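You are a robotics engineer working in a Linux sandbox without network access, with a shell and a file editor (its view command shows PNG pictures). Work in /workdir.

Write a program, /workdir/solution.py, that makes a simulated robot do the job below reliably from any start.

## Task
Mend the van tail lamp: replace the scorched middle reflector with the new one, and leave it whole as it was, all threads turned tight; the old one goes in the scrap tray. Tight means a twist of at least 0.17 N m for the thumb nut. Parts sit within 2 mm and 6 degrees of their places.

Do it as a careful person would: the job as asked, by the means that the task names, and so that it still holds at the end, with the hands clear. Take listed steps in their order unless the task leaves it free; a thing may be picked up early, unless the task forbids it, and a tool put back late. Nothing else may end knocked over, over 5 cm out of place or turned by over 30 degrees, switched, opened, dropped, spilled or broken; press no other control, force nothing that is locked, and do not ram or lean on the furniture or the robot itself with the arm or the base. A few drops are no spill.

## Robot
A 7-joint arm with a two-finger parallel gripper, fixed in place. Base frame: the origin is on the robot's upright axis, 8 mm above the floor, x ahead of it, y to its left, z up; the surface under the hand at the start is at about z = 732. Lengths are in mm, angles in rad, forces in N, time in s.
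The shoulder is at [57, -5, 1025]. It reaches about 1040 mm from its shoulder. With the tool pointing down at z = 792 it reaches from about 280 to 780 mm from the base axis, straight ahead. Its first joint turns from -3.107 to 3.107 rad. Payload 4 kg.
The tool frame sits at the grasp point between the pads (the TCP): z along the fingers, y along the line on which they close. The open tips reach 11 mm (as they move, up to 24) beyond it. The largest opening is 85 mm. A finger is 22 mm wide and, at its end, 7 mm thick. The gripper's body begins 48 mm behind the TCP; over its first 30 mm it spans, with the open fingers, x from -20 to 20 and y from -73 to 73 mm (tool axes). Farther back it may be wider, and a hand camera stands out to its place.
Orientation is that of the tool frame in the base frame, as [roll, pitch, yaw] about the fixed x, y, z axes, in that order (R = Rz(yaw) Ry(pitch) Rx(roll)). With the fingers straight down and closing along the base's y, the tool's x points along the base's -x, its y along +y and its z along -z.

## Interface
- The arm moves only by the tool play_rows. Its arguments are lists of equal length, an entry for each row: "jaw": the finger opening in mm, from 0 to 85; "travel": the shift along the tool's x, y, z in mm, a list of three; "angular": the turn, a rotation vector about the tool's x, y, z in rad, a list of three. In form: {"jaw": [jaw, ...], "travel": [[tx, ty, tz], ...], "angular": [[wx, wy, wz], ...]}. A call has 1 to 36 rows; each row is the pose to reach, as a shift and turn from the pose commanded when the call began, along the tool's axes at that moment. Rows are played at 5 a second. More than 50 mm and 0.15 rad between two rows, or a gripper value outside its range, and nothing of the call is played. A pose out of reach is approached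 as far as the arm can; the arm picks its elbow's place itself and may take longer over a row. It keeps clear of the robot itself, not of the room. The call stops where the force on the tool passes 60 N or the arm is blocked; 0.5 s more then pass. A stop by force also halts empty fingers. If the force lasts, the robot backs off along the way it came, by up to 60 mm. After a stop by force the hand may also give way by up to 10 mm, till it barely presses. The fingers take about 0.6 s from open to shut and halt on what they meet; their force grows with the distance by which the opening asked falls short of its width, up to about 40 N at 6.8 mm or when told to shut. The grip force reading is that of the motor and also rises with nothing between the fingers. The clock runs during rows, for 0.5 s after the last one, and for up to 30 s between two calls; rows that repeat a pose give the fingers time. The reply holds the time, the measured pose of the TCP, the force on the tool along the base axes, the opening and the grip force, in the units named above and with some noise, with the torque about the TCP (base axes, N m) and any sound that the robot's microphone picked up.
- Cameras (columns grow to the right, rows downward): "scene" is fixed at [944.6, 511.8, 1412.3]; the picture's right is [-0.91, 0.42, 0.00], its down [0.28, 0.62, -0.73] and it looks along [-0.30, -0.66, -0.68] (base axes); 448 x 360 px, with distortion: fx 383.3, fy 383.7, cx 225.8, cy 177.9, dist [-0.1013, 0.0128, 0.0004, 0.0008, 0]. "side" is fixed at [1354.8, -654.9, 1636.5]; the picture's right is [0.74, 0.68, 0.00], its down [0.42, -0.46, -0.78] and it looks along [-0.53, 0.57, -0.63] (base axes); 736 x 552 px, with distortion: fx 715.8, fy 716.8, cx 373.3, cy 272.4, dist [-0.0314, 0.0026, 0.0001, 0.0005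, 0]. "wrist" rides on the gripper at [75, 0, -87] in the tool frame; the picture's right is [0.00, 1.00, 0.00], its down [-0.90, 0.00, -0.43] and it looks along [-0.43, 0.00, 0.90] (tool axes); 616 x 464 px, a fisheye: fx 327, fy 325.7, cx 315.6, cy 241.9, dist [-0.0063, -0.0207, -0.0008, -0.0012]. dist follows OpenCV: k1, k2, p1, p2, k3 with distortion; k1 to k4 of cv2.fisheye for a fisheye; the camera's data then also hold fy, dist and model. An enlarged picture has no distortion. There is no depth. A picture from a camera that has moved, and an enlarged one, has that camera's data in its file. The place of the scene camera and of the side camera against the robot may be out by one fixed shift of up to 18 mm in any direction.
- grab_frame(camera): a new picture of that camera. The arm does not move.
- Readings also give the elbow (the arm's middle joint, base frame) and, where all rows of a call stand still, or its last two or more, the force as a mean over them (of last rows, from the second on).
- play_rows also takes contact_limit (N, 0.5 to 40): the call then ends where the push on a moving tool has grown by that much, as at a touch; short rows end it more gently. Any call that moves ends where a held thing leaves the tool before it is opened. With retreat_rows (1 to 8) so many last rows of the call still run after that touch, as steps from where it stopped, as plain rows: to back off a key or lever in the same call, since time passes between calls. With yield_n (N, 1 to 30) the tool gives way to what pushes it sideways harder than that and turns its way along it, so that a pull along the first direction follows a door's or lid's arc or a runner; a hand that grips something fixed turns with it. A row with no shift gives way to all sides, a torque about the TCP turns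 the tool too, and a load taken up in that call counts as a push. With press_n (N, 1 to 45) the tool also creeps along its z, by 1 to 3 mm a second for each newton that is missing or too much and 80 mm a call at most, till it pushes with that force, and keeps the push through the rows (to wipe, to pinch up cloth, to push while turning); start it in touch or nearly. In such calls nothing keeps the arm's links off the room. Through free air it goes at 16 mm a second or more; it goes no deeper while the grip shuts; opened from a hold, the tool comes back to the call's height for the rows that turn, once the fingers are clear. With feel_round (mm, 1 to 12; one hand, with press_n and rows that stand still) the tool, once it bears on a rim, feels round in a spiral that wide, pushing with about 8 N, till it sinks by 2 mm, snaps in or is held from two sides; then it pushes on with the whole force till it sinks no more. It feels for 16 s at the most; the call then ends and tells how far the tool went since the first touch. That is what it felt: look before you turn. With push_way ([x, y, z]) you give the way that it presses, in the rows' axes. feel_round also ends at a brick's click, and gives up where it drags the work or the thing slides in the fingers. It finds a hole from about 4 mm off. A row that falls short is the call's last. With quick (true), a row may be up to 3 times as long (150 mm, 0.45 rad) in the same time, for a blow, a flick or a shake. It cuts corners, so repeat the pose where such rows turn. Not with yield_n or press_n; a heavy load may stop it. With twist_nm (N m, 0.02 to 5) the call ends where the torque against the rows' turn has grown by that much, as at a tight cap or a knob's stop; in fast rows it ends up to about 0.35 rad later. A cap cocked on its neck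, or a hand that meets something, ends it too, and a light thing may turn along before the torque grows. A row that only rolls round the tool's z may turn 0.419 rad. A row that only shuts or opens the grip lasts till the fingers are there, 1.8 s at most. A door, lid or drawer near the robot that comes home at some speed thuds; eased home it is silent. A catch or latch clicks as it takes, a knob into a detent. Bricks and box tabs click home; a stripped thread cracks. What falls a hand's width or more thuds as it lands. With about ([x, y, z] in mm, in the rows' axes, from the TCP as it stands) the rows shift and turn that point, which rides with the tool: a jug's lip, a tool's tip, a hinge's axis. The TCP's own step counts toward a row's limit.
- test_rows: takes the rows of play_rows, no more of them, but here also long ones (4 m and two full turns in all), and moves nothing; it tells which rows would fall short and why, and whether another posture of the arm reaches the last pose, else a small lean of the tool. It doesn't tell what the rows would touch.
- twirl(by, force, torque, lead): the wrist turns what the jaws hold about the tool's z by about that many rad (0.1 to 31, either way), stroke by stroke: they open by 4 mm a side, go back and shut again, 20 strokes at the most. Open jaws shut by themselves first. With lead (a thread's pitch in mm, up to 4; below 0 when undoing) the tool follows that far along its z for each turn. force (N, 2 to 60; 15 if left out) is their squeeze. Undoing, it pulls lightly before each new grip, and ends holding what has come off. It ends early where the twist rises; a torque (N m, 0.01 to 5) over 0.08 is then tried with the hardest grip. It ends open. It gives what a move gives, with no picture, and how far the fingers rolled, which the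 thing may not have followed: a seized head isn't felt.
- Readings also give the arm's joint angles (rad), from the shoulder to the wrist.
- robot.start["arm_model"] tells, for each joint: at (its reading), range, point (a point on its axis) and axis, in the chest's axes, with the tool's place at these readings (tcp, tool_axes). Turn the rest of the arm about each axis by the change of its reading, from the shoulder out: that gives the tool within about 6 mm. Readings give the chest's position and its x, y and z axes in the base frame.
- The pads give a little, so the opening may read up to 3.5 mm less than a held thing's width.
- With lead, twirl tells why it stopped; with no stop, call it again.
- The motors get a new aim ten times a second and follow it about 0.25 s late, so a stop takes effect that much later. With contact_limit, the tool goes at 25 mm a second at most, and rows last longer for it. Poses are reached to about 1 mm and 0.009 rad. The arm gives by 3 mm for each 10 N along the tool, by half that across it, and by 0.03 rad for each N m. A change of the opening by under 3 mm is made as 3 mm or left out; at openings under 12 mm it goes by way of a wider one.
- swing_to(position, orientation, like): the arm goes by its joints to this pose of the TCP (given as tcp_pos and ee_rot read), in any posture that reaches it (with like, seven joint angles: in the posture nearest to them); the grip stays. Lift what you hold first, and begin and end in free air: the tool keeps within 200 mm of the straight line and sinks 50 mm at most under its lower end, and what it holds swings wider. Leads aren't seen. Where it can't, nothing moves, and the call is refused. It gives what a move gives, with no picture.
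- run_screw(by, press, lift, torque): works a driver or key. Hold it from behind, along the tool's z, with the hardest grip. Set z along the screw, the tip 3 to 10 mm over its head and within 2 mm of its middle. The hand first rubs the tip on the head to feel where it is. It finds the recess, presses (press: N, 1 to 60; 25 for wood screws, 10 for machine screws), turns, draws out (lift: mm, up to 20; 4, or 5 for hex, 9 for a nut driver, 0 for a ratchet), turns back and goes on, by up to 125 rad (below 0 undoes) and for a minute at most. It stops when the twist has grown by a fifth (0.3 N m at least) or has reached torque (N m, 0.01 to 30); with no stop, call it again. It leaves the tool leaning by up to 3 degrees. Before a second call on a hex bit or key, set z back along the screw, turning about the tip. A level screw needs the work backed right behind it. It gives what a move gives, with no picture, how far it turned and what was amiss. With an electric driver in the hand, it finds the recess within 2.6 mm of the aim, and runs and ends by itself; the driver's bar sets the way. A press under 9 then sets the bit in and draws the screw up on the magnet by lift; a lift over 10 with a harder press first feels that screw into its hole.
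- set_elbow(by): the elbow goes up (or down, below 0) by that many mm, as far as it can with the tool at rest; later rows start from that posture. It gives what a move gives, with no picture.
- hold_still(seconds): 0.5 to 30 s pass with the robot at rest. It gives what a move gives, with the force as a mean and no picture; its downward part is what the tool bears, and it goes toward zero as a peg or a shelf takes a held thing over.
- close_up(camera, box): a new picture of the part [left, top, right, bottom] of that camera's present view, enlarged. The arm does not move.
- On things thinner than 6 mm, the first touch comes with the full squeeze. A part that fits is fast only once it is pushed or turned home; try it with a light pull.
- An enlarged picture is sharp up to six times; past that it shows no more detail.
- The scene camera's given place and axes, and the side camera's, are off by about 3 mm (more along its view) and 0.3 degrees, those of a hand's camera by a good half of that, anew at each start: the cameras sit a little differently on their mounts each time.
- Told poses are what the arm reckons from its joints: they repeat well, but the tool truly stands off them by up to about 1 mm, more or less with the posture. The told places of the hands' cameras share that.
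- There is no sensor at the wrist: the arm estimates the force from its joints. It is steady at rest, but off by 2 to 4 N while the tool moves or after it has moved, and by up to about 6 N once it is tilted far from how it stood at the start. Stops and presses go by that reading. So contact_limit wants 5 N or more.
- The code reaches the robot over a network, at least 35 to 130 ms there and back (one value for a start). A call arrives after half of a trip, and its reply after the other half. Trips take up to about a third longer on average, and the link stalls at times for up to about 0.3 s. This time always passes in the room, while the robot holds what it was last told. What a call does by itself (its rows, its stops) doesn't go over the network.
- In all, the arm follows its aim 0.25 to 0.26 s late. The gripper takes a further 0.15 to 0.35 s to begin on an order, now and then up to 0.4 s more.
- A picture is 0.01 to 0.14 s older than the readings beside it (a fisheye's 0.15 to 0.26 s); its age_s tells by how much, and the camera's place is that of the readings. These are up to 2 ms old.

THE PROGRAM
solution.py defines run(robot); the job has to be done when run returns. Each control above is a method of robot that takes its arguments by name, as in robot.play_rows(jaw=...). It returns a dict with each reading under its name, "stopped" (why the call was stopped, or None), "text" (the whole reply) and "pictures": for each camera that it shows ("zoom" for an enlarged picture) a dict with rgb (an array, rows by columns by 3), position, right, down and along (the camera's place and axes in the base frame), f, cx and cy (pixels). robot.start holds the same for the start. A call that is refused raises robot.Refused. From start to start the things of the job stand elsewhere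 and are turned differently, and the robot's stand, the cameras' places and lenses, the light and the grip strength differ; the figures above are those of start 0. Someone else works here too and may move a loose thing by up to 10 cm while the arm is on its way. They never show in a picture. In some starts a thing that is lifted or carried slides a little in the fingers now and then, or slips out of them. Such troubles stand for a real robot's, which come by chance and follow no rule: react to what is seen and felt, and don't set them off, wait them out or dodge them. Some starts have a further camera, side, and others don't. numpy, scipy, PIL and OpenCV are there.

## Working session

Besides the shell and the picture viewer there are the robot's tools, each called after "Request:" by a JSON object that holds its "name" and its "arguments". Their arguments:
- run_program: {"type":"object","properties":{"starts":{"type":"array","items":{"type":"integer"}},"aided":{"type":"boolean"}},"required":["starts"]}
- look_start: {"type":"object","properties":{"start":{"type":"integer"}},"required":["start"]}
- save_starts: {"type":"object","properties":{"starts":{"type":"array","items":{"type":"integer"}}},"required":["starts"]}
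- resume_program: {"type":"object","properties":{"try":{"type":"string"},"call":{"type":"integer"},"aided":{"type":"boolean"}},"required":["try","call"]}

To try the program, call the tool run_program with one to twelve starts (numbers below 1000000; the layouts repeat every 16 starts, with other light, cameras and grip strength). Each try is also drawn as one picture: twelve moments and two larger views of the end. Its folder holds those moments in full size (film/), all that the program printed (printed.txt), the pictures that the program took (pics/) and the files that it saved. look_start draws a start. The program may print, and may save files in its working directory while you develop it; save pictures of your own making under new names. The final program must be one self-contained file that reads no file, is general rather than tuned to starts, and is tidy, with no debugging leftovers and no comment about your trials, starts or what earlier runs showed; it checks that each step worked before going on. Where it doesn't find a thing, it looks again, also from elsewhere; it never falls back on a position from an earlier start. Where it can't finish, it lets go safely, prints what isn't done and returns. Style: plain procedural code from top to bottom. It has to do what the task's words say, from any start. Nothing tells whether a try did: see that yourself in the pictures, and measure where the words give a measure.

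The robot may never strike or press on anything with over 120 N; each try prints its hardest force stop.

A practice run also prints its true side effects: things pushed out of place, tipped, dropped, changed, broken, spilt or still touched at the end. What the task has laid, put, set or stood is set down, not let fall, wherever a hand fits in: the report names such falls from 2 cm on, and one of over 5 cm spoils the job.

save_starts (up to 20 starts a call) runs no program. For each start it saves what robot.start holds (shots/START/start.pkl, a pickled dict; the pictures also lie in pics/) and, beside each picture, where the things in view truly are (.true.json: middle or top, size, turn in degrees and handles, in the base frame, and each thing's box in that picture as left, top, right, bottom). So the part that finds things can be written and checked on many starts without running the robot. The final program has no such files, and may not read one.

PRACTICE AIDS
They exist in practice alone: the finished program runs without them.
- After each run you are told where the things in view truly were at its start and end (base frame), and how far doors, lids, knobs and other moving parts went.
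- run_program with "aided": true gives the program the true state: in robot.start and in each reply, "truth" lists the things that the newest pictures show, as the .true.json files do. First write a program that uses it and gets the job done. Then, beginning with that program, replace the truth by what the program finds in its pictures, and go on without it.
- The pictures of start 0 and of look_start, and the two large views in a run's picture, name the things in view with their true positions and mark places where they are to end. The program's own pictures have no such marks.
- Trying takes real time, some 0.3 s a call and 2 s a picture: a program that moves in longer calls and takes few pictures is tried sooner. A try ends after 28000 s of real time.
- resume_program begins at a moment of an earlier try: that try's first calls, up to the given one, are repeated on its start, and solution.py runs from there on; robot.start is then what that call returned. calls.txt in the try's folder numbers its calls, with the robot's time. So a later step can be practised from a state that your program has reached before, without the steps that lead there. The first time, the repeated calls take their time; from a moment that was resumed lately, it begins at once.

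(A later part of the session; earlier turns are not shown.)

Request:
{"name": "run_program", "arguments": {"starts": [0,8,10,13,1,105], "aided": true}}

```text
start 0: the program ran to its end; ended at 67 s after 42 calls; force stops 0; side effects: none; picture: runs/018_start0/film.png
truly, at the start (base frame, mm): reflector middle [894.0, 112.0, 742.0], turned 61.0 degrees; amber bulb hood middle [714.0, 32.0, 778.0], turned 93.0 degrees; lamp lens middle [718.0, -28.0, 780.0], turned 93.0 degrees; lamp lens middle [714.0, 32.0, 780.0], turned 93.0 degrees; lamp lens middle [711.0, 92.0, 780.0], turned 93.0 degrees; lamp bezel middle [714.0, 32.0, 771.0], turned 93.0 degrees; thumb nut middle [722.0, -90.0, 783.0], turned 93.0 degrees; thumb nut middle [707.0, 154.0, 783.0], turned 93.0 degrees; scorched middle reflector middle [714.0, 32.0, 764.0], turned 93.0 degrees; lamp scrap top [681.0, -240.0, 736.0], turned 93.0 degrees; leaflet middle [412.0, -8.0, 864.0], turned 100.0 degrees; bulb holder middle [639.0, 278.0, 740.0], turned 93.0 degrees
truly, at the end (base frame, mm): reflector middle [894.0, 112.0, 742.0], turned 61.0 degrees; amber bulb hood middle [714.0, 32.0, 778.0], turned 93.0 degrees; lamp lens middle [718.0, -28.0, 780.0], turned 93.0 degrees; lamp lens middle [714.0, 32.0, 780.0], turned 93.0 degrees; lamp lens middle [711.0, 92.0, 780.0], turned 93.0 degrees; lamp bezel middle [714.0, 32.0, 771.0], turned 93.0 degrees; thumb nut middle [722.0, -90.0, 783.0], turned 93.0 degrees; thumb nut middle [707.0, 154.0, 783.0], turned 93.0 degrees; scorched middle reflector middle [714.0, 32.0, 764.0], turned 93.0 degrees; lamp scrap top [681.0, -240.0, 736.0], turned 93.0 degrees; bulb holder middle [639.0, 278.0, 740.0], turned 93.0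 degrees; leaflet middle [412.0, -8.0, 864.0], turned 100.0 degrees; spray can middle [293.0, 538.0, 832.0], turned 93.0 degrees
[0.058, 0.52, -0.014, 0.909, 0.005, 1.712, 0.0] 9.8
[('reflector', [894.0, 112.0, 742.0])] [894. 112. 742.]
[('bulb holder', [639.0, 278.0, 740.0])] [639. 278. 740.]

start 8: the program ran to its end; ended at 63 s after 42 calls; force stops 0; side effects: none; picture: runs/018_start8/film.png
truly, at the start (base frame, mm): reflector middle [882.0, 20.0, 759.0], turned 68.0 degrees; amber bulb hood middle [714.0, -11.0, 795.0], turned 91.0 degrees; lamp lens middle [715.0, -71.0, 797.0], turned 91.0 degrees; lamp lens middle [714.0, -11.0, 797.0], turned 91.0 degrees; lamp lens middle [714.0, 49.0, 797.0], turned 91.0 degrees; lamp bezel middle [714.0, -11.0, 788.0], turned 91.0 degrees; thumb nut middle [716.0, -133.0, 800.0], turned 91.0 degrees; thumb nut middle [713.0, 111.0, 800.0], turned 91.0 degrees; scorched middle reflector middle [714.0, -11.0, 781.0], turned 91.0 degrees; lamp scrap top [668.0, -282.0, 753.0], turned 91.0 degrees; leaflet middle [394.0, -16.0, 881.0], turned 77.0 degrees; scrap tray middle [668.0, -282.0, 764.0], turned 91.0 degrees; bulb holder middle [651.0, 238.0, 757.0], turned 91.0 degrees
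truly, at the end (base frame, mm): reflector middle [882.0, 20.0, 759.0], turned 68.0 degrees; amber bulb hood middle [714.0, -11.0, 795.0], turned 91.0 degrees; lamp lens middle [715.0, -71.0, 797.0], turned 91.0 degrees; lamp lens middle [714.0, -11.0, 797.0], turned 91.0 degrees; lamp lens middle [714.0, 49.0, 797.0], turned 91.0 degrees; lamp bezel middle [714.0, -11.0, 788.0], turned 91.0 degrees; thumb nut middle [716.0, -133.0, 800.0], turned 91.0 degrees; thumb nut middle [713.0, 111.0, 800.0], turned 91.0 degrees; scorched middle reflector middle [714.0, -11.0, 781.0], turned 91.0 degrees; lamp scrap top [668.0, -282.0, 753.0], turned 91.0 degrees; bulb holder middle [651.0, 238.0, 757.0], turned 91.0 degrees; leaflet middle [394.0, -16.0, 881.0], turned 77.0 degrees; spray can middle [317.0, 513.0, 849.0], turned 91.0 degrees
[-0.012, 0.52, 0.01, 0.909, -0.003, 1.716, 0.003] 9.1
[('reflector', [882.0, 20.0, 759.0])] [882.  20. 759.]
[('bulb holder', [651.0, 238.0, 757.0])] [651. 238. 757.]

start 10: the program ran to its end; ended at 57 s after 36 calls; force stops 0; side effects: none; picture: runs/018_start10/film.png
truly, at the start (base frame, mm): reflector middle [853.0, 68.0, 752.0], turned 122.0 degrees; amber bulb hood middle [747.0, -59.0, 789.0], turned 90.0 degrees; lamp lens middle [747.0, -119.0, 791.0], turned 90.0 degrees; lamp lens middle [747.0, -59.0, 791.0], turned 90.0 degrees; lamp lens middle [748.0, 1.0, 791.0], turned 90.0 degrees; lamp bezel middle [747.0, -59.0, 782.0], turned 90.0 degrees; thumb nut middle [746.0, -181.0, 793.0], turned 90.0 degrees; thumb nut middle [748.0, 63.0, 793.0], turned 90.0 degrees; scorched middle reflector middle [747.0, -59.0, 774.0], turned 90.0 degrees; lamp scrap top [695.0, -329.0, 746.0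], turned 90.0 degrees; leaflet middle [511.0, 31.0, 875.0], turned 98.0 degrees
truly, at the end (base frame, mm): reflector middle [853.0, 68.0, 752.0], turned 122.0 degrees; amber bulb hood middle [747.0, -59.0, 789.0], turned 90.0 degrees; lamp lens middle [747.0, -119.0, 791.0], turned 90.0 degrees; lamp lens middle [747.0, -59.0, 791.0], turned 90.0 degrees; lamp lens middle [748.0, 1.0, 791.0], turned 90.0 degrees; lamp bezel middle [747.0, -59.0, 782.0], turned 90.0 degrees; thumb nut middle [746.0, -181.0, 793.0], turned 90.0 degrees; thumb nut middle [748.0, 63.0, 793.0], turned 90.0 degrees; scorched middle reflector middle [747.0, -59.0, 774.0], turned 90.0 degrees; lamp scrap top [695.0, -329.0, 746.0], turned 90.0 degrees; bulb holder middle [689.0, 191.0, 750.0], turned 90.0 degrees; leaflet middle [511.0, 31.0, 875.0], turned 98.0 degrees; scrap tray middle [695.0, -329.0, 757.0], turned 90.0 degrees
[-0.082, 0.52, -0.002, 0.908, 0.0, 1.714, 0.005] 9.3
[('reflector', [853.0, 68.0, 752.0])] [853.  68. 752.]

start 13: the program ran to its end; ended at 55 s after 36 calls; force stops 0; side effects: none; picture: runs/018_start13/film.png
truly, at the start (base frame, mm): reflector middle [887.0, 3.0, 758.0], turned -103.0 degrees; amber bulb hood middle [742.0, -57.0, 795.0], turned 92.0 degrees; lamp lens middle [744.0, -117.0, 797.0], turned 92.0 degrees; lamp lens middle [742.0, -57.0, 797.0], turned 92.0 degrees; lamp lens middle [739.0, 3.0, 797.0], turned 92.0 degrees; lamp bezel middle [741.0, -57.0, 788.0], turned 92.0 degrees; thumb nut middle [746.0, -179.0, 799.0], turned 92.0 degrees; thumb nut middle [737.0, 65.0, 799.0], turned 92.0 degrees; scorched middle reflector middle [742.0, -57.0, 780.0], turned 92.0 degrees; lamp scrap top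 [701.0, -329.0, 752.0], turned 92.0 degrees; leaflet middle [490.0, -50.0, 881.0], turned 102.0 degrees; parts box middle [369.0, -551.0, 798.0], turned 92.0 degrees; scrap tray middle [701.0, -329.0, 763.0], turned 92.0 degrees
truly, at the end (base frame, mm): reflector middle [887.0, 3.0, 758.0], turned -103.0 degrees; amber bulb hood middle [742.0, -57.0, 795.0], turned 92.0 degrees; lamp lens middle [744.0, -117.0, 797.0], turned 92.0 degrees; lamp lens middle [742.0, -57.0, 797.0], turned 92.0 degrees; lamp lens middle [739.0, 3.0, 797.0], turned 92.0 degrees; lamp bezel middle [741.0, -57.0, 788.0], turned 92.0 degrees; thumb nut middle [746.0, -179.0, 799.0], turned 92.0 degrees; thumb nut middle [737.0, 65.0, 799.0], turned 92.0 degrees; scorched middle reflector middle [742.0, -57.0, 780.0], turned 92.0 degrees; lamp scrap top [701.0, -329.0, 752.0], turned 92.0 degrees; bulb holder middle [673.0, 190.0, 756.0], turned 92.0 degrees; leaflet middle [490.0, -50.0, 881.0], turned 102.0 degrees; scrap tray middle [701.0, -329.0, 763.0], turned 92.0 degrees
[-0.052, 0.52, -0.002, 0.909, 0.007, 1.712, -0.002] 8.8
[('reflector', [887.0, 3.0, 758.0])] [887.   3. 758.]

start 1: the program ran to its end; ended at 55 s after 36 calls; force stops 0; side effects: none; picture: runs/018_start1/film.png
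truly, at the start (base frame, mm): reflector middle [745.0, 143.0, 744.0], turned 178.0 degrees; amber bulb hood middle [706.0, -36.0, 781.0], turned 88.0 degrees; lamp lens middle [704.0, -96.0, 783.0], turned 88.0 degrees; lamp lens middle [706.0, -36.0, 783.0], turned 88.0 degrees; lamp lens middle [708.0, 24.0, 783.0], turned 88.0 degrees; lamp bezel middle [706.0, -36.0, 774.0], turned 88.0 degrees; thumb nut middle [701.0, -158.0, 785.0], turned 88.0 degrees; thumb nut middle [711.0, 86.0, 785.0], turned 88.0 degrees; scorched middle reflector middle [706.0, -36.0, 766.0], turned 88.0 degrees; lamp scrap top [646.0, -304.0, 738.0], turned 88.0 degrees; parts box middle [298.0, -501.0, 784.0], turned 88.0 degrees; leaflet middle [403.0, -22.0, 867.0], turned 76.0 degrees; scrap tray middle [646.0, -304.0, 749.0], turned 88.0 degrees
truly, at the end (base frame, mm): reflector middle [745.0, 143.0, 744.0], turned 178.0 degrees; amber bulb hood middle [706.0, -36.0, 781.0], turned 88.0 degrees; lamp lens middle [704.0, -96.0, 783.0], turned 88.0 degrees; lamp lens middle [706.0, -36.0, 783.0], turned 88.0 degrees; lamp lens middle [708.0, 24.0, 783.0], turned 88.0 degrees; lamp bezel middle [706.0, -36.0, 774.0], turned 88.0 degrees; thumb nut middle [701.0, -158.0, 785.0], turned 88.0 degrees; thumb nut middle [711.0, 86.0, 785.0], turned 88.0 degrees; scorched middle reflector middle [706.0, -36.0, 766.0], turned 88.0 degrees; lamp scrap top [646.0, -304.0, 738.0], turned 88.0 degrees; bulb holder middle [655.0, 216.0, 742.0], turned 88.0 degrees; leaflet middle [403.0, -22.0, 867.0], turned 76.0 degrees
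[-0.037, 0.517, -0.005, 0.915, 0.0, 1.709, 0.0] 8.8
[('reflector', [745.0, 143.0, 744.0])] [745. 143. 744.]

start 105: the program ran to its end; ended at 62 s after 42 calls; force stops 0; side effects: none; picture: runs/018_start105/film.png
truly, at the start (base frame, mm): reflector middle [488.0, 349.0, 757.0], turned -63.0 degrees; amber bulb hood middle [573.0, 405.0, 793.0], turned -49.0 degrees; lamp lens middle [534.0, 450.0, 795.0], turned -49.0 degrees; lamp lens middle [573.0, 405.0, 795.0], turned -49.0 degrees; lamp lens middle [613.0, 359.0, 795.0], turned -49.0 degrees; lamp bezel middle [573.0, 405.0, 786.0], turned -49.0 degrees; thumb nut middle [493.0, 497.0, 798.0], turned -49.0 degrees; thumb nut middle [653.0, 313.0, 798.0], turned -49.0 degrees; scorched middle reflector middle [573.0, 405.0, 779.0], turned -49.0 degrees; lamp scrap top [434.0, 641.0, 751.0], turned -49.0 degrees
truly, at the end (base frame, mm): reflector middle [488.0, 349.0, 757.0], turned -63.0 degrees; amber bulb hood middle [573.0, 405.0, 793.0], turned -49.0 degrees; lamp lens middle [534.0, 450.0, 795.0], turned -49.0 degrees; lamp lens middle [573.0, 405.0, 795.0], turned -49.0 degrees; lamp lens middle [613.0, 359.0, 795.0], turned -49.0 degrees; lamp bezel middle [573.0, 405.0, 786.0], turned -49.0 degrees; thumb nut middle [493.0, 497.0, 798.0], turned -49.0 degrees; thumb nut middle [653.0, 313.0, 798.0], turned -49.0 degrees; scorched middle reflector middle [573.0, 405.0, 779.0], turned -49.0 degrees; lamp scrap top [434.0, 641.0, 751.0], turned -49.0 degrees; bulb holder middle [782.0, 255.0, 755.0], turned -49.0 degrees; leaflet middle [766.0, 553.0, 880.0], turned -43.0 degrees
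[0.681, 0.522, 0.009, 0.904, -0.005, 1.719, 0.007] 8.5
[('reflector', [488.0, 349.0, 757.0])] [488. 349. 757.]
[('bulb holder', [782.0, 255.0, 755.0])] [782. 255. 755.]
```

```bash
cd /workdir; ls runs | tail -6
```

```text
018_start0
018_start1
018_start10
018_start105
018_start13
018_start8
```

```bash
cd /workdir && ls && cat src/a_head.py && cat src/b_motion.py
```

```text
dev
lg.sh
lg2.sh
mont.py
pics
runs
shots
solution.py
src
start0
tab.py
"""Mend the van tail lamp: exchange the scorched middle reflector.

Lengths are in mm, angles in rad, forces in N. The place of a part is the
middle of its underside. A heading is the way in which the hand's camera looks.
"""
import cv2
import numpy as np
from scipy import ndimage
from scipy.optimize import least_squares
from scipy.spatial.transform import Rotation

UP = np.array([0.0, 0.0, 1.0])

# The robot.
SHOULDER = np.array([60.0, 0.0, 1025.0])
HAND_LENGTH = 310.0
WRIST_REACH = 716.0
USUAL_BENCH = 740.0

arm = {}
world = {}


class Trouble(Exception):
    """A step that can't be finished."""


class Lost(Exception):
    """The part is not, or no longer, properly in the fingers."""


# ---------------------------------------------------------------- geometry

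def wrap(angle):
    return (angle + np.pi) % (2 * np.pi) - np.pi


def way(angle):
    return np.array([np.cos(angle), np.sin(angle), 0.0])


def angle_of(vector):
    return np.arctan2(vector[1], vector[0])


def flat(vector):
    return np.asarray(vector, float) * [1, 1, 0]


def length(vector):
    return np.linalg.norm(vector, axis=-1)


def turn(vector):
    return Rotation.from_rotvec(vector).as_matrix()


def turn_vector(matrix):
    return Rotation.from_matrix(matrix).as_rotvec()


def turn_between(first, second):
    axis = np.cross(first, second)
    return axis / (length(axis) + 1e-12) * np.arctan2(length(axis), first @ second)


def bearing(point):
    return angle_of(point - SHOULDER)


def over(point, height):
    """The point at this height over the bench."""
    return flat(point) + UP * (world["bench"] + height)


def tool_axes(heading, lean=(0, 0, 0)):
    return turn(lean) @ turn(UP * heading) @ np.diag([-1.0, 1.0, -1.0])


def heading_and_lean(axes):
    lean = turn_between(-UP, axes[:, 2])
    return angle_of(-turn(-lean) @ axes[:, 0]), lean


def pitched(heading, pitch):
    """Tool axes, tipped about the closing line towards the camera's side."""
    return tool_axes(heading) @ turn([0, pitch, 0])


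def easy_heading(point):
    """The heading that leaves the last joint in the middle of its range."""
    return bearing(point) + np.pi


def tip_reach(opening):
    """How far the finger tips stand beyond the TCP."""
    return 23.7 - 0.92 * (57.15 - np.sqrt(57.15 ** 2 - (opening / 2 - 4.9) ** 2))


def in_reach(tcp, axes, spare=0.0):
    return length(tcp - HAND_LENGTH * axes[:, 2] - SHOULDER) < WRIST_REACH - spare


# ----------------------------------------------------------------- cameras

def camera_axes(camera):
    return np.column_stack([camera["right"], camera["down"], camera["along"]])


def project(camera, points):
    local = (np.asarray(points) - camera["position"]) @ camera_axes(camera)
    x, y, z = local[..., 0], local[..., 1], local[..., 2]
    k = camera.get("dist")
    if camera.get("model") == "fisheye":
        radius = np.hypot(x, y) + 1e-9
        angle = np.minimum(np.arctan2(radius, z), 1.35)
        scale = angle * np.polyval([k[3], k[2], k[1], k[0], 1], angle ** 2) / radius
    else:
        scale = 1 / np.maximum(z, 1e-3)
        if k is not None:
            square = np.minimum((x * x + y * y) * scale ** 2, 1.5)
            scale = scale * np.polyval([k[4], k[1], k[0], 1], square)
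    return np.stack([camera["cx"] + camera["f"] * x * scale,
                     camera["cy"] + camera.get("fy", camera["f"]) * y * scale], -1)


def sample(image, pixels):
    """The image's values at these pixels, zero outside it."""
    grid = np.asarray(pixels, np.float32).reshape(-1, pixels.shape[-2], 2)
    values = cv2.remap(image, grid, None, cv2.INTER_LINEAR)
    return values.reshape(pixels.shape[:-1] + image.shape[2:])


def level_grid(middle, half, step):
    ticks = np.arange(-half, half + step / 2, step)
    x, y = np.meshgrid(ticks, ticks, indexing="ij")
    return middle + np.stack([x, y, 0 * x], -1)


def colours_at(picture, points):
    return sample(picture["rgb"].astype(np.float32), project(picture, points))


def is_red(rgb):
    return rgb[..., 0] > 2.0 * np.maximum(rgb[..., 1], rgb[..., 2]) + 10


def is_green(rgb):
    return (rgb[..., 1] > 1.25 * rgb[..., 0] + 3) & (rgb[..., 1] > 0.95 * rgb[..., 2])


def blobs(mask, least, most):
    """Masks of the connected patches with so many cells."""
    labels, count = ndimage.label(mask)
    sizes = np.bincount(labels.ravel())
    return [labels == n for n in range(1, count + 1) if least <= sizes[n] <= most]


def spot_lamp(picture):
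    """Middle and angle of two red lenses that stand on a green plate, or None."""
    grid = level_grid(np.array([300.0, 0.0, world["bench"] + 55]), 900, 3)
    lenses = [grid[blob].mean(0) for blob in blobs(is_red(colours_at(picture, grid)), 70, 520)]
    best, best_score = None, 0.3
    for n, first in enumerate(lenses):
        for second in lenses[:n]:
            if abs(length(first - second) - 120) > 22:
                continue
            middle, angle = (first + second) / 2, angle_of(first - second)
            plate = [over(middle + u * way(angle) + v * way(angle + np.pi / 2), 5)
                     for u in (-135, -115, -95, 95, 115, 135) for v in (-40, 40)]
            score = is_green(colours_at(picture, np.array(plate))).mean()
            if score > best_score:
                best, best_score = (middle, angle), score
    return best


# ------------------------------------------------------------------ motion

def measured():
    reply = arm["reply"]
    return np.array(reply["tcp_pos"]), Rotation.from_euler("xyz", reply["ee_rot"]).as_matrix()


def opening():
    return arm["reply"]["grip_width"]


def force():
    return np.array(arm["reply"].get("mean force", arm["reply"]["force"]))


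def wrist_angle():
    return arm["reply"]["joint angles"][6]


def heard(sound):
    return sound in str(arm["reply"].get("heard", ""))


def play(poses, jaws=None, **options):
    """Go through the poses, keep track of the commanded one, return why it stopped."""
    jaws = jaws or [arm["jaw"]] * len(poses)
    arm["jaw"] = jaws[-1]
    for first in range(0, len(poses), 36):
        rows, start, axes = poses[first:first + 36], arm["tcp"], arm["axes"]
        arm["reply"] = arm["robot"].play_rows(
            jaw=[float(jaw) for jaw in jaws[first:first + 36]],
            travel=[((tcp - start) @ axes).tolist() for tcp, _ in rows],
            angular=[turn_vector(axes.T @ frame).tolist() for _, frame in rows], **options)
        stopped = arm["reply"]["stopped"]
        tcp, frame = measured()
        arm["tcp"], arm["axes"] = rows[-1]
        if stopped and "row's line" in stopped:
            line = rows[-1][0] - start
            share = (tcp - start) @ line / (line @ line + 1e-9)
            arm["tcp"] = start + share * line
            arm["axes"] = rows[int(np.clip(share, 0, 1) * (len(rows) - 1))][1]
        elif stopped:
            arm["tcp"], arm["axes"] = tcp, frame
        if stopped and "left the tool" in stopped:
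            raise Lost("it slipped out of the fingers")
        if stopped:
            return stopped
    return None


def line_to(tcp, axes, step):
    """Poses on the straight way there, turning the way that the last joint allows."""
    heading, lean = heading_and_lean(arm["axes"])
    new_heading, new_lean = heading_and_lean(axes)
    swing = wrap(new_heading - heading)
    if abs(swing) > 0.3:
        joint = wrist_angle() - wrap(bearing(tcp) - bearing(arm["tcp"]))
        swing += 2 * np.pi * np.round(-(joint + swing) / (2 * np.pi))
    count = np.ceil(max(length(tcp - arm["tcp"]) / step,
                        (abs(swing) + length(new_lean - lean)) / 0.145, 1))
    return [(arm["tcp"] + share * (tcp - arm["tcp"]),
             tool_axes(heading + share * swing, lean + share * (new_lean - lean)))
            for share in np.arange(1, count + 1) / count]


def push(tcp, axes=None, step=2.0, rest=0, **options):
    """A straight move that may meet resistance."""
    poses = line_to(tcp, arm["axes"] if axes is None else axes, step)
    return play(poses + poses[-1:] * rest, **options)


def move(tcp, axes=None, jaw=None, step=32.0, rest=0):
    """A straight move through free air."""
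    if jaw is not None:
        arm["jaw"] = jaw
    stopped = push(tcp, axes, step, rest)
    place, frame = measured()
    miss = turn_vector(frame @ arm["axes"].T)
    if stopped or length(place - tcp) > 12 or length(miss) > 0.08:
        raise Trouble("the arm didn't get where it was sent: %s" % (stopped or "out of reach"))
    if length(place - tcp) > 1.6:
        arm["tcp"] = (place + tcp) / 2
    if length(miss) > 0.012:
        arm["axes"] = turn(miss / 2) @ arm["axes"]


def settle(tcp, axes, ahead=25.0, within=0.3, within_turn=0.012):
    """Correct the pose by its readings, till a point ahead of the TCP is in place."""
    for _ in range(4):
        place, frame = measured()
        shift = tcp + ahead * axes[:, 2] - place - ahead * frame[:, 2]
        twist = turn_vector(axes @ frame.T)
        if length(flat(shift)) < within and abs(shift[2]) < 0.8 and length(twist) < within_turn:
            return
        if length(twist) < within_turn:
            push(arm["tcp"] + 0.8 * shift, step=5)
        else:
            push(arm["tcp"] + 0.8 * (tcp - place), turn(0.8 * twist) @ arm["axes"], step=5)


def set_jaw(jaw, rows=1):
    play([(arm["tcp"], arm["axes"])] * rows, [jaw] * rows)


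def touch(depth, step=2.0, limit=6.0):
    """Go down by so much at most; tell whether something was met."""
    return bool(push(arm["tcp"] - depth * UP, step=step, contact_limit=limit))


def roll_poses(angle, rise=0.0, step=0.3):
    count = np.ceil(abs(angle) / step)
    return [(arm["tcp"] + share * rise * UP, arm["axes"] @ turn(-share * angle * UP))
            for share in np.arange(1, count + 1) / count]


def elbow_up(tcp):
    """Take the posture with the elbow above the hand and the last joint centred."""
    axes = tool_axes(easy_heading(tcp))
    arm["reply"] = arm["robot"].swing_to(
        position=tcp.tolist(), orientation=Rotation.from_matrix(axes).as_euler("xyz").tolist(),
        like=[float(bearing(tcp)), 0.6, 0.0, 1.2, 0.0, 1.3, 0.0])
    arm["tcp"], arm["axes"] = tcp, axes
    if arm["reply"]["stopped"] or length(measured()[0] - tcp) > 5:
        arm["tcp"], arm["axes"] = measured()
        raise Trouble("the arm didn't reach its working posture")


def take_over(robot):
    arm.clear()
    arm.update(robot=robot, reply=robot.start, jaw=min(robot.start["grip_width"], 85.0))
    arm["tcp"], arm["axes"] = measured()
    camera = robot.grab_frame(camera="wrist")["pictures"]["wrist"]
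    arm["lens"] = {key: camera[key] for key in camera if key != "rgb"}
    arm["picture_size"] = np.array(camera["rgb"].shape[1::-1])
    arm["mount"] = ((camera["position"] - arm["tcp"]) @ arm["axes"],
                    arm["axes"].T @ camera_axes(camera))
    arm["mount_error"] = np.zeros(6)


def placed(camera, position, axes):
    return dict(camera, position=position, right=axes[:, 0], down=axes[:, 1], along=axes[:, 2])


def corrected(camera, error):
    """The camera, shifted and turned along its own axes by the error of its mount."""
    axes = camera_axes(camera)
    return placed(camera, camera["position"] + axes @ error[:3], axes @ turn(error[3:]))


def wide_picture():
    camera = arm["robot"].grab_frame(camera="wrist")["pictures"]["wrist"]
    return corrected(camera, arm["mount_error"])


def close_picture(point, radius):
    """An enlarged picture of the surroundings of a point, from the hand's camera."""
    tcp, axes = measured()
    camera = placed(arm["lens"], tcp + axes @ arm["mount"][0], axes @ arm["mount"][1])
    half = np.clip(camera["f"] * radius / length(point - camera["position"]), 52, 200)
    middle = np.clip(project(camera, point), half, arm["picture_size"] - 1 - half)
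    box = [int(value) for value in np.r_[middle - half, middle + half]]
    camera = arm["robot"].close_up(camera="wrist", box=box)["pictures"]["zoom"]
    return corrected(camera, arm["mount_error"])
```

```bash
cd /workdir && cat dev/e2.py && ls runs && ls runs/018_start0 && cat mont.py tab.py
```

```text
import pickle
def run(robot):
    take_over(robot); world['bench']=USUAL_BENCH
    out={'wide':[],'nut':[],'misc':[],'truth':{}}
    def T(r):
        for t in r['truth']: out['truth'][(t['name'],tuple(t.get('centre',t.get('top'))))]=t
    T(robot.start)
    c,a=spot_lamp(robot.start['pictures']['scene'])
    move(over(arm['tcp'],385))
    elbow_up(over(SHOULDER+520*way(bearing(c)),385))
    print(arm['reply']['joint angles'],arm['reply']['time_s'])
    b=bearing(c); r=min(length(flat(c-SHOULDER))-50,630)
    for db,pitch in ((-0.42,0),(0,0),(0.42,0),(0.3,0.55),(-0.3,0.55)):
        p=over(SHOULDER+(r+150*pitch)*way(b+db),290-100*pitch)
        move(p,pitched(easy_heading(p),pitch),rest=1); out['wide'].append(wide_picture())
    T(robot.grab_frame(camera='wrist'))
    tt=list(out['truth'].values())
    world['bench']=[t for t in tt if t['name']=='lamp bezel'][0]['centre'][2]-39.5
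    for n in [np.array(t['centre']) for t in tt if t['name']=='thumb nut']:
        for dh,h in ((-1.57,105),(0,150),(1.57,105)):
            move(over(n,h),tool_axes(easy_heading(n)+dh),rest=1); out['nut'].append((n,close_picture(n,20),measured()))
    move(over(n,100),tool_axes(easy_heading(n)),jaw=0); move(over(n,88)); touch(12,1); out['touch']=measured()
    move(over(n,150),jaw=85)
    for t in tt:
        if t['name'] in('reflector','bulb holder'):
            n=np.array(t['centre']); 
            for pitch in np.arange(0,0.8,0.03):
                R=pitched(easy_heading(n),pitch); p=n-85*R[:,2]
                if in_reach(n-20*R[:,2],R): break
            move(over(c,160));move(p+60*UP,R);move(p,rest=1); out['misc'].append((t['name'],close_picture(n,60 if 'hold' in t['name'] else 35)))
            print([ (q['name'],q['centre']) for q in robot.grab_frame(camera='wrist')['truth'] if q['name']==t['name']],n)
            move(p+60*UP)
    pickle.dump(out,open('data.pkl','wb'))
002_start14
003_start14
004_start14
005_start14
006_start14
007_start14
008_start14
009_start14
010_start14
011_start14
012_start14
013_start14
014_start14
015_start14
018_start0
018_start1
018_start10
018_start105
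018_start13
018_start8
calls.txt
data.pkl
film
film.png
pics
printed.txt
solution.py
import sys
from PIL import Image, ImageDraw
# mont.py out cols width files...
out,cols,W=sys.argv[1],int(sys.argv[2]),int(sys.argv[3]); fs=sys.argv[4:]
ims=[Image.open(f).convert('RGB') for f in fs]
ims=[i.resize((W,int(i.size[1]*W/i.size[0])),Image.LANCZOS) for i in ims]
H=max(i.size[1] for i in ims); rows=(len(ims)+cols-1)//cols
m=Image.new('RGB',(W*cols,H*rows))
for k,i in enumerate(ims):
    ImageDraw.Draw(i).text((3,3),'/'.join(x for x in fs[k].split('/')[-3:] if x!='pics')[:-4],fill=(0,255,255))
    m.paste(i,((k%cols)*W,(k//cols)*H))
m.save(out)
import json,pickle,glob,sys,numpy as np
def truth(i):
    T={}
    for f in glob.glob(f'shots/{i}/pics/*.true.json'):
        for t in json.load(open(f))['things']:
            c=t.get('centre',t.get('top'))
            T[(t['name'],tuple(c))]=t
    return list(T.values())
if __name__=='__main__':
  for i in map(int,sys.argv[1:]):
    s=pickle.load(open(f'shots/{i}/start.pkl','rb'))
    T=truth(i)
    b=[t for t in T if t['name']=='lamp bezel'][0]
    c=np.array(b['centre']);a=np.radians(b['yaw'])
    R=np.array([[np.cos(a),np.sin(a)],[-np.sin(a),np.cos(a)]])
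    o=f"{i} tcp{np.round(s['tcp_pos']).astype(int)} ch{s['chest position'][2]} lamp{c.astype(int)} {b['yaw']:.0f}"
    for n in ['reflector','lamp scrap','bulb holder','leaflet']:
        for t in T:
            if t['name']==n:
                p=np.array(t.get('centre',t.get('top')))
                o+=f" | {n[-6:]} {np.round(R@(p-c)[:2]).astype(int)} {t['yaw']-b['yaw']:.0f} r{np.hypot(*p[:2]):.0f}"
    print(o, list(s['pictures']))
```

```bash
cd /workdir && ls runs/018_start0/pics && python3 mont.py pics/m1.png 5 380 $(ls runs/018_start0/pics/*.png | head -20)
```

```text
000_scene.json
000_scene.png
000_side.json
000_side.png
000_wrist.json
000_wrist.png
001_wrist.json
001_wrist.png
006_wrist.json
006_wrist.png
009_wrist.json
009_wrist.png
011_wrist.json
011_wrist.png
013_wrist.json
013_wrist.png
016_wrist.json
016_wrist.png
017_wrist.json
017_wrist.png
019_zoom.json
019_zoom.png
022_zoom.json
022_zoom.png
024_zoom.json
024_zoom.png
027_zoom.json
027_zoom.png
029_zoom.json
029_zoom.png
032_zoom.json
032_zoom.png
042_zoom.json
042_zoom.png
043_wrist.json
043_wrist.png
049_zoom.json
049_zoom.png
050_wrist.json
050_wrist.png
```

View /workdir/pics/m1.png

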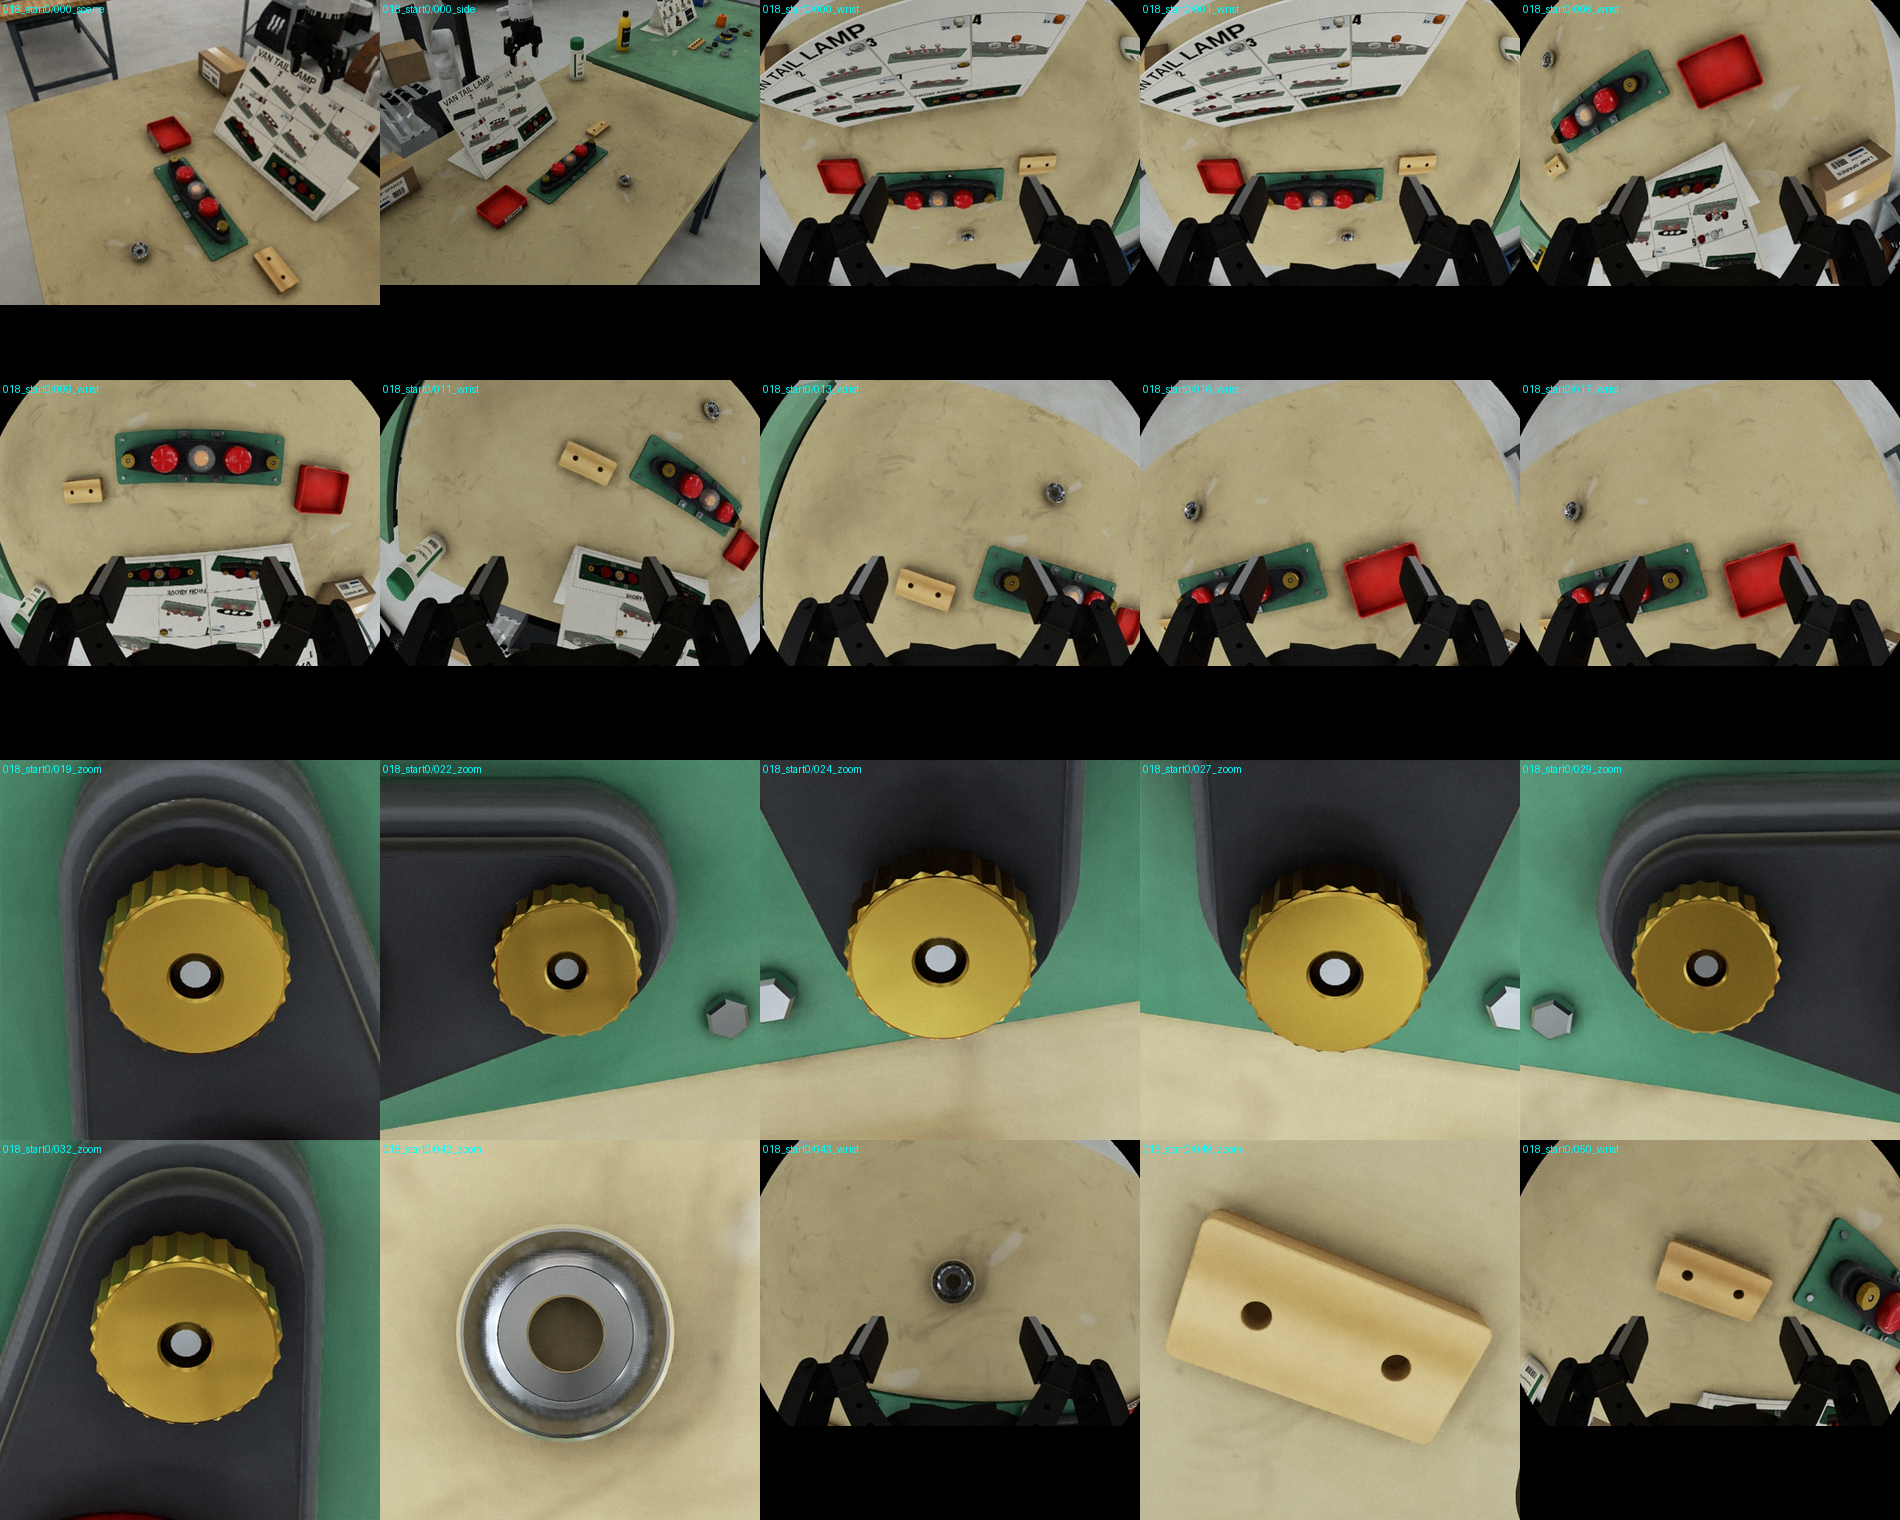

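```bash
cd /workdir && fs=""; for s in 1 8 10 13 105; do d=runs/018_start$s/pics; z=($(ls $d/*zoom.png)); fs="$fs $d/009_wrist.png ${z[0]} ${z[4]} ${z[6]} ${z[7]}"; done; python3 mont.py pics/m1.png 5 340 $fs
```

```text
Traceback (most recent call last):
  File "/workdir/mont.py", line 5, in <module>
    ims=[Image.open(f).convert('RGB') for f in fs]
         ~~~~~~~~~~^^^
FileNotFoundError: [Errno 2] No such file or directory: 'runs/018_start1/pics/009_wrist.png'
```

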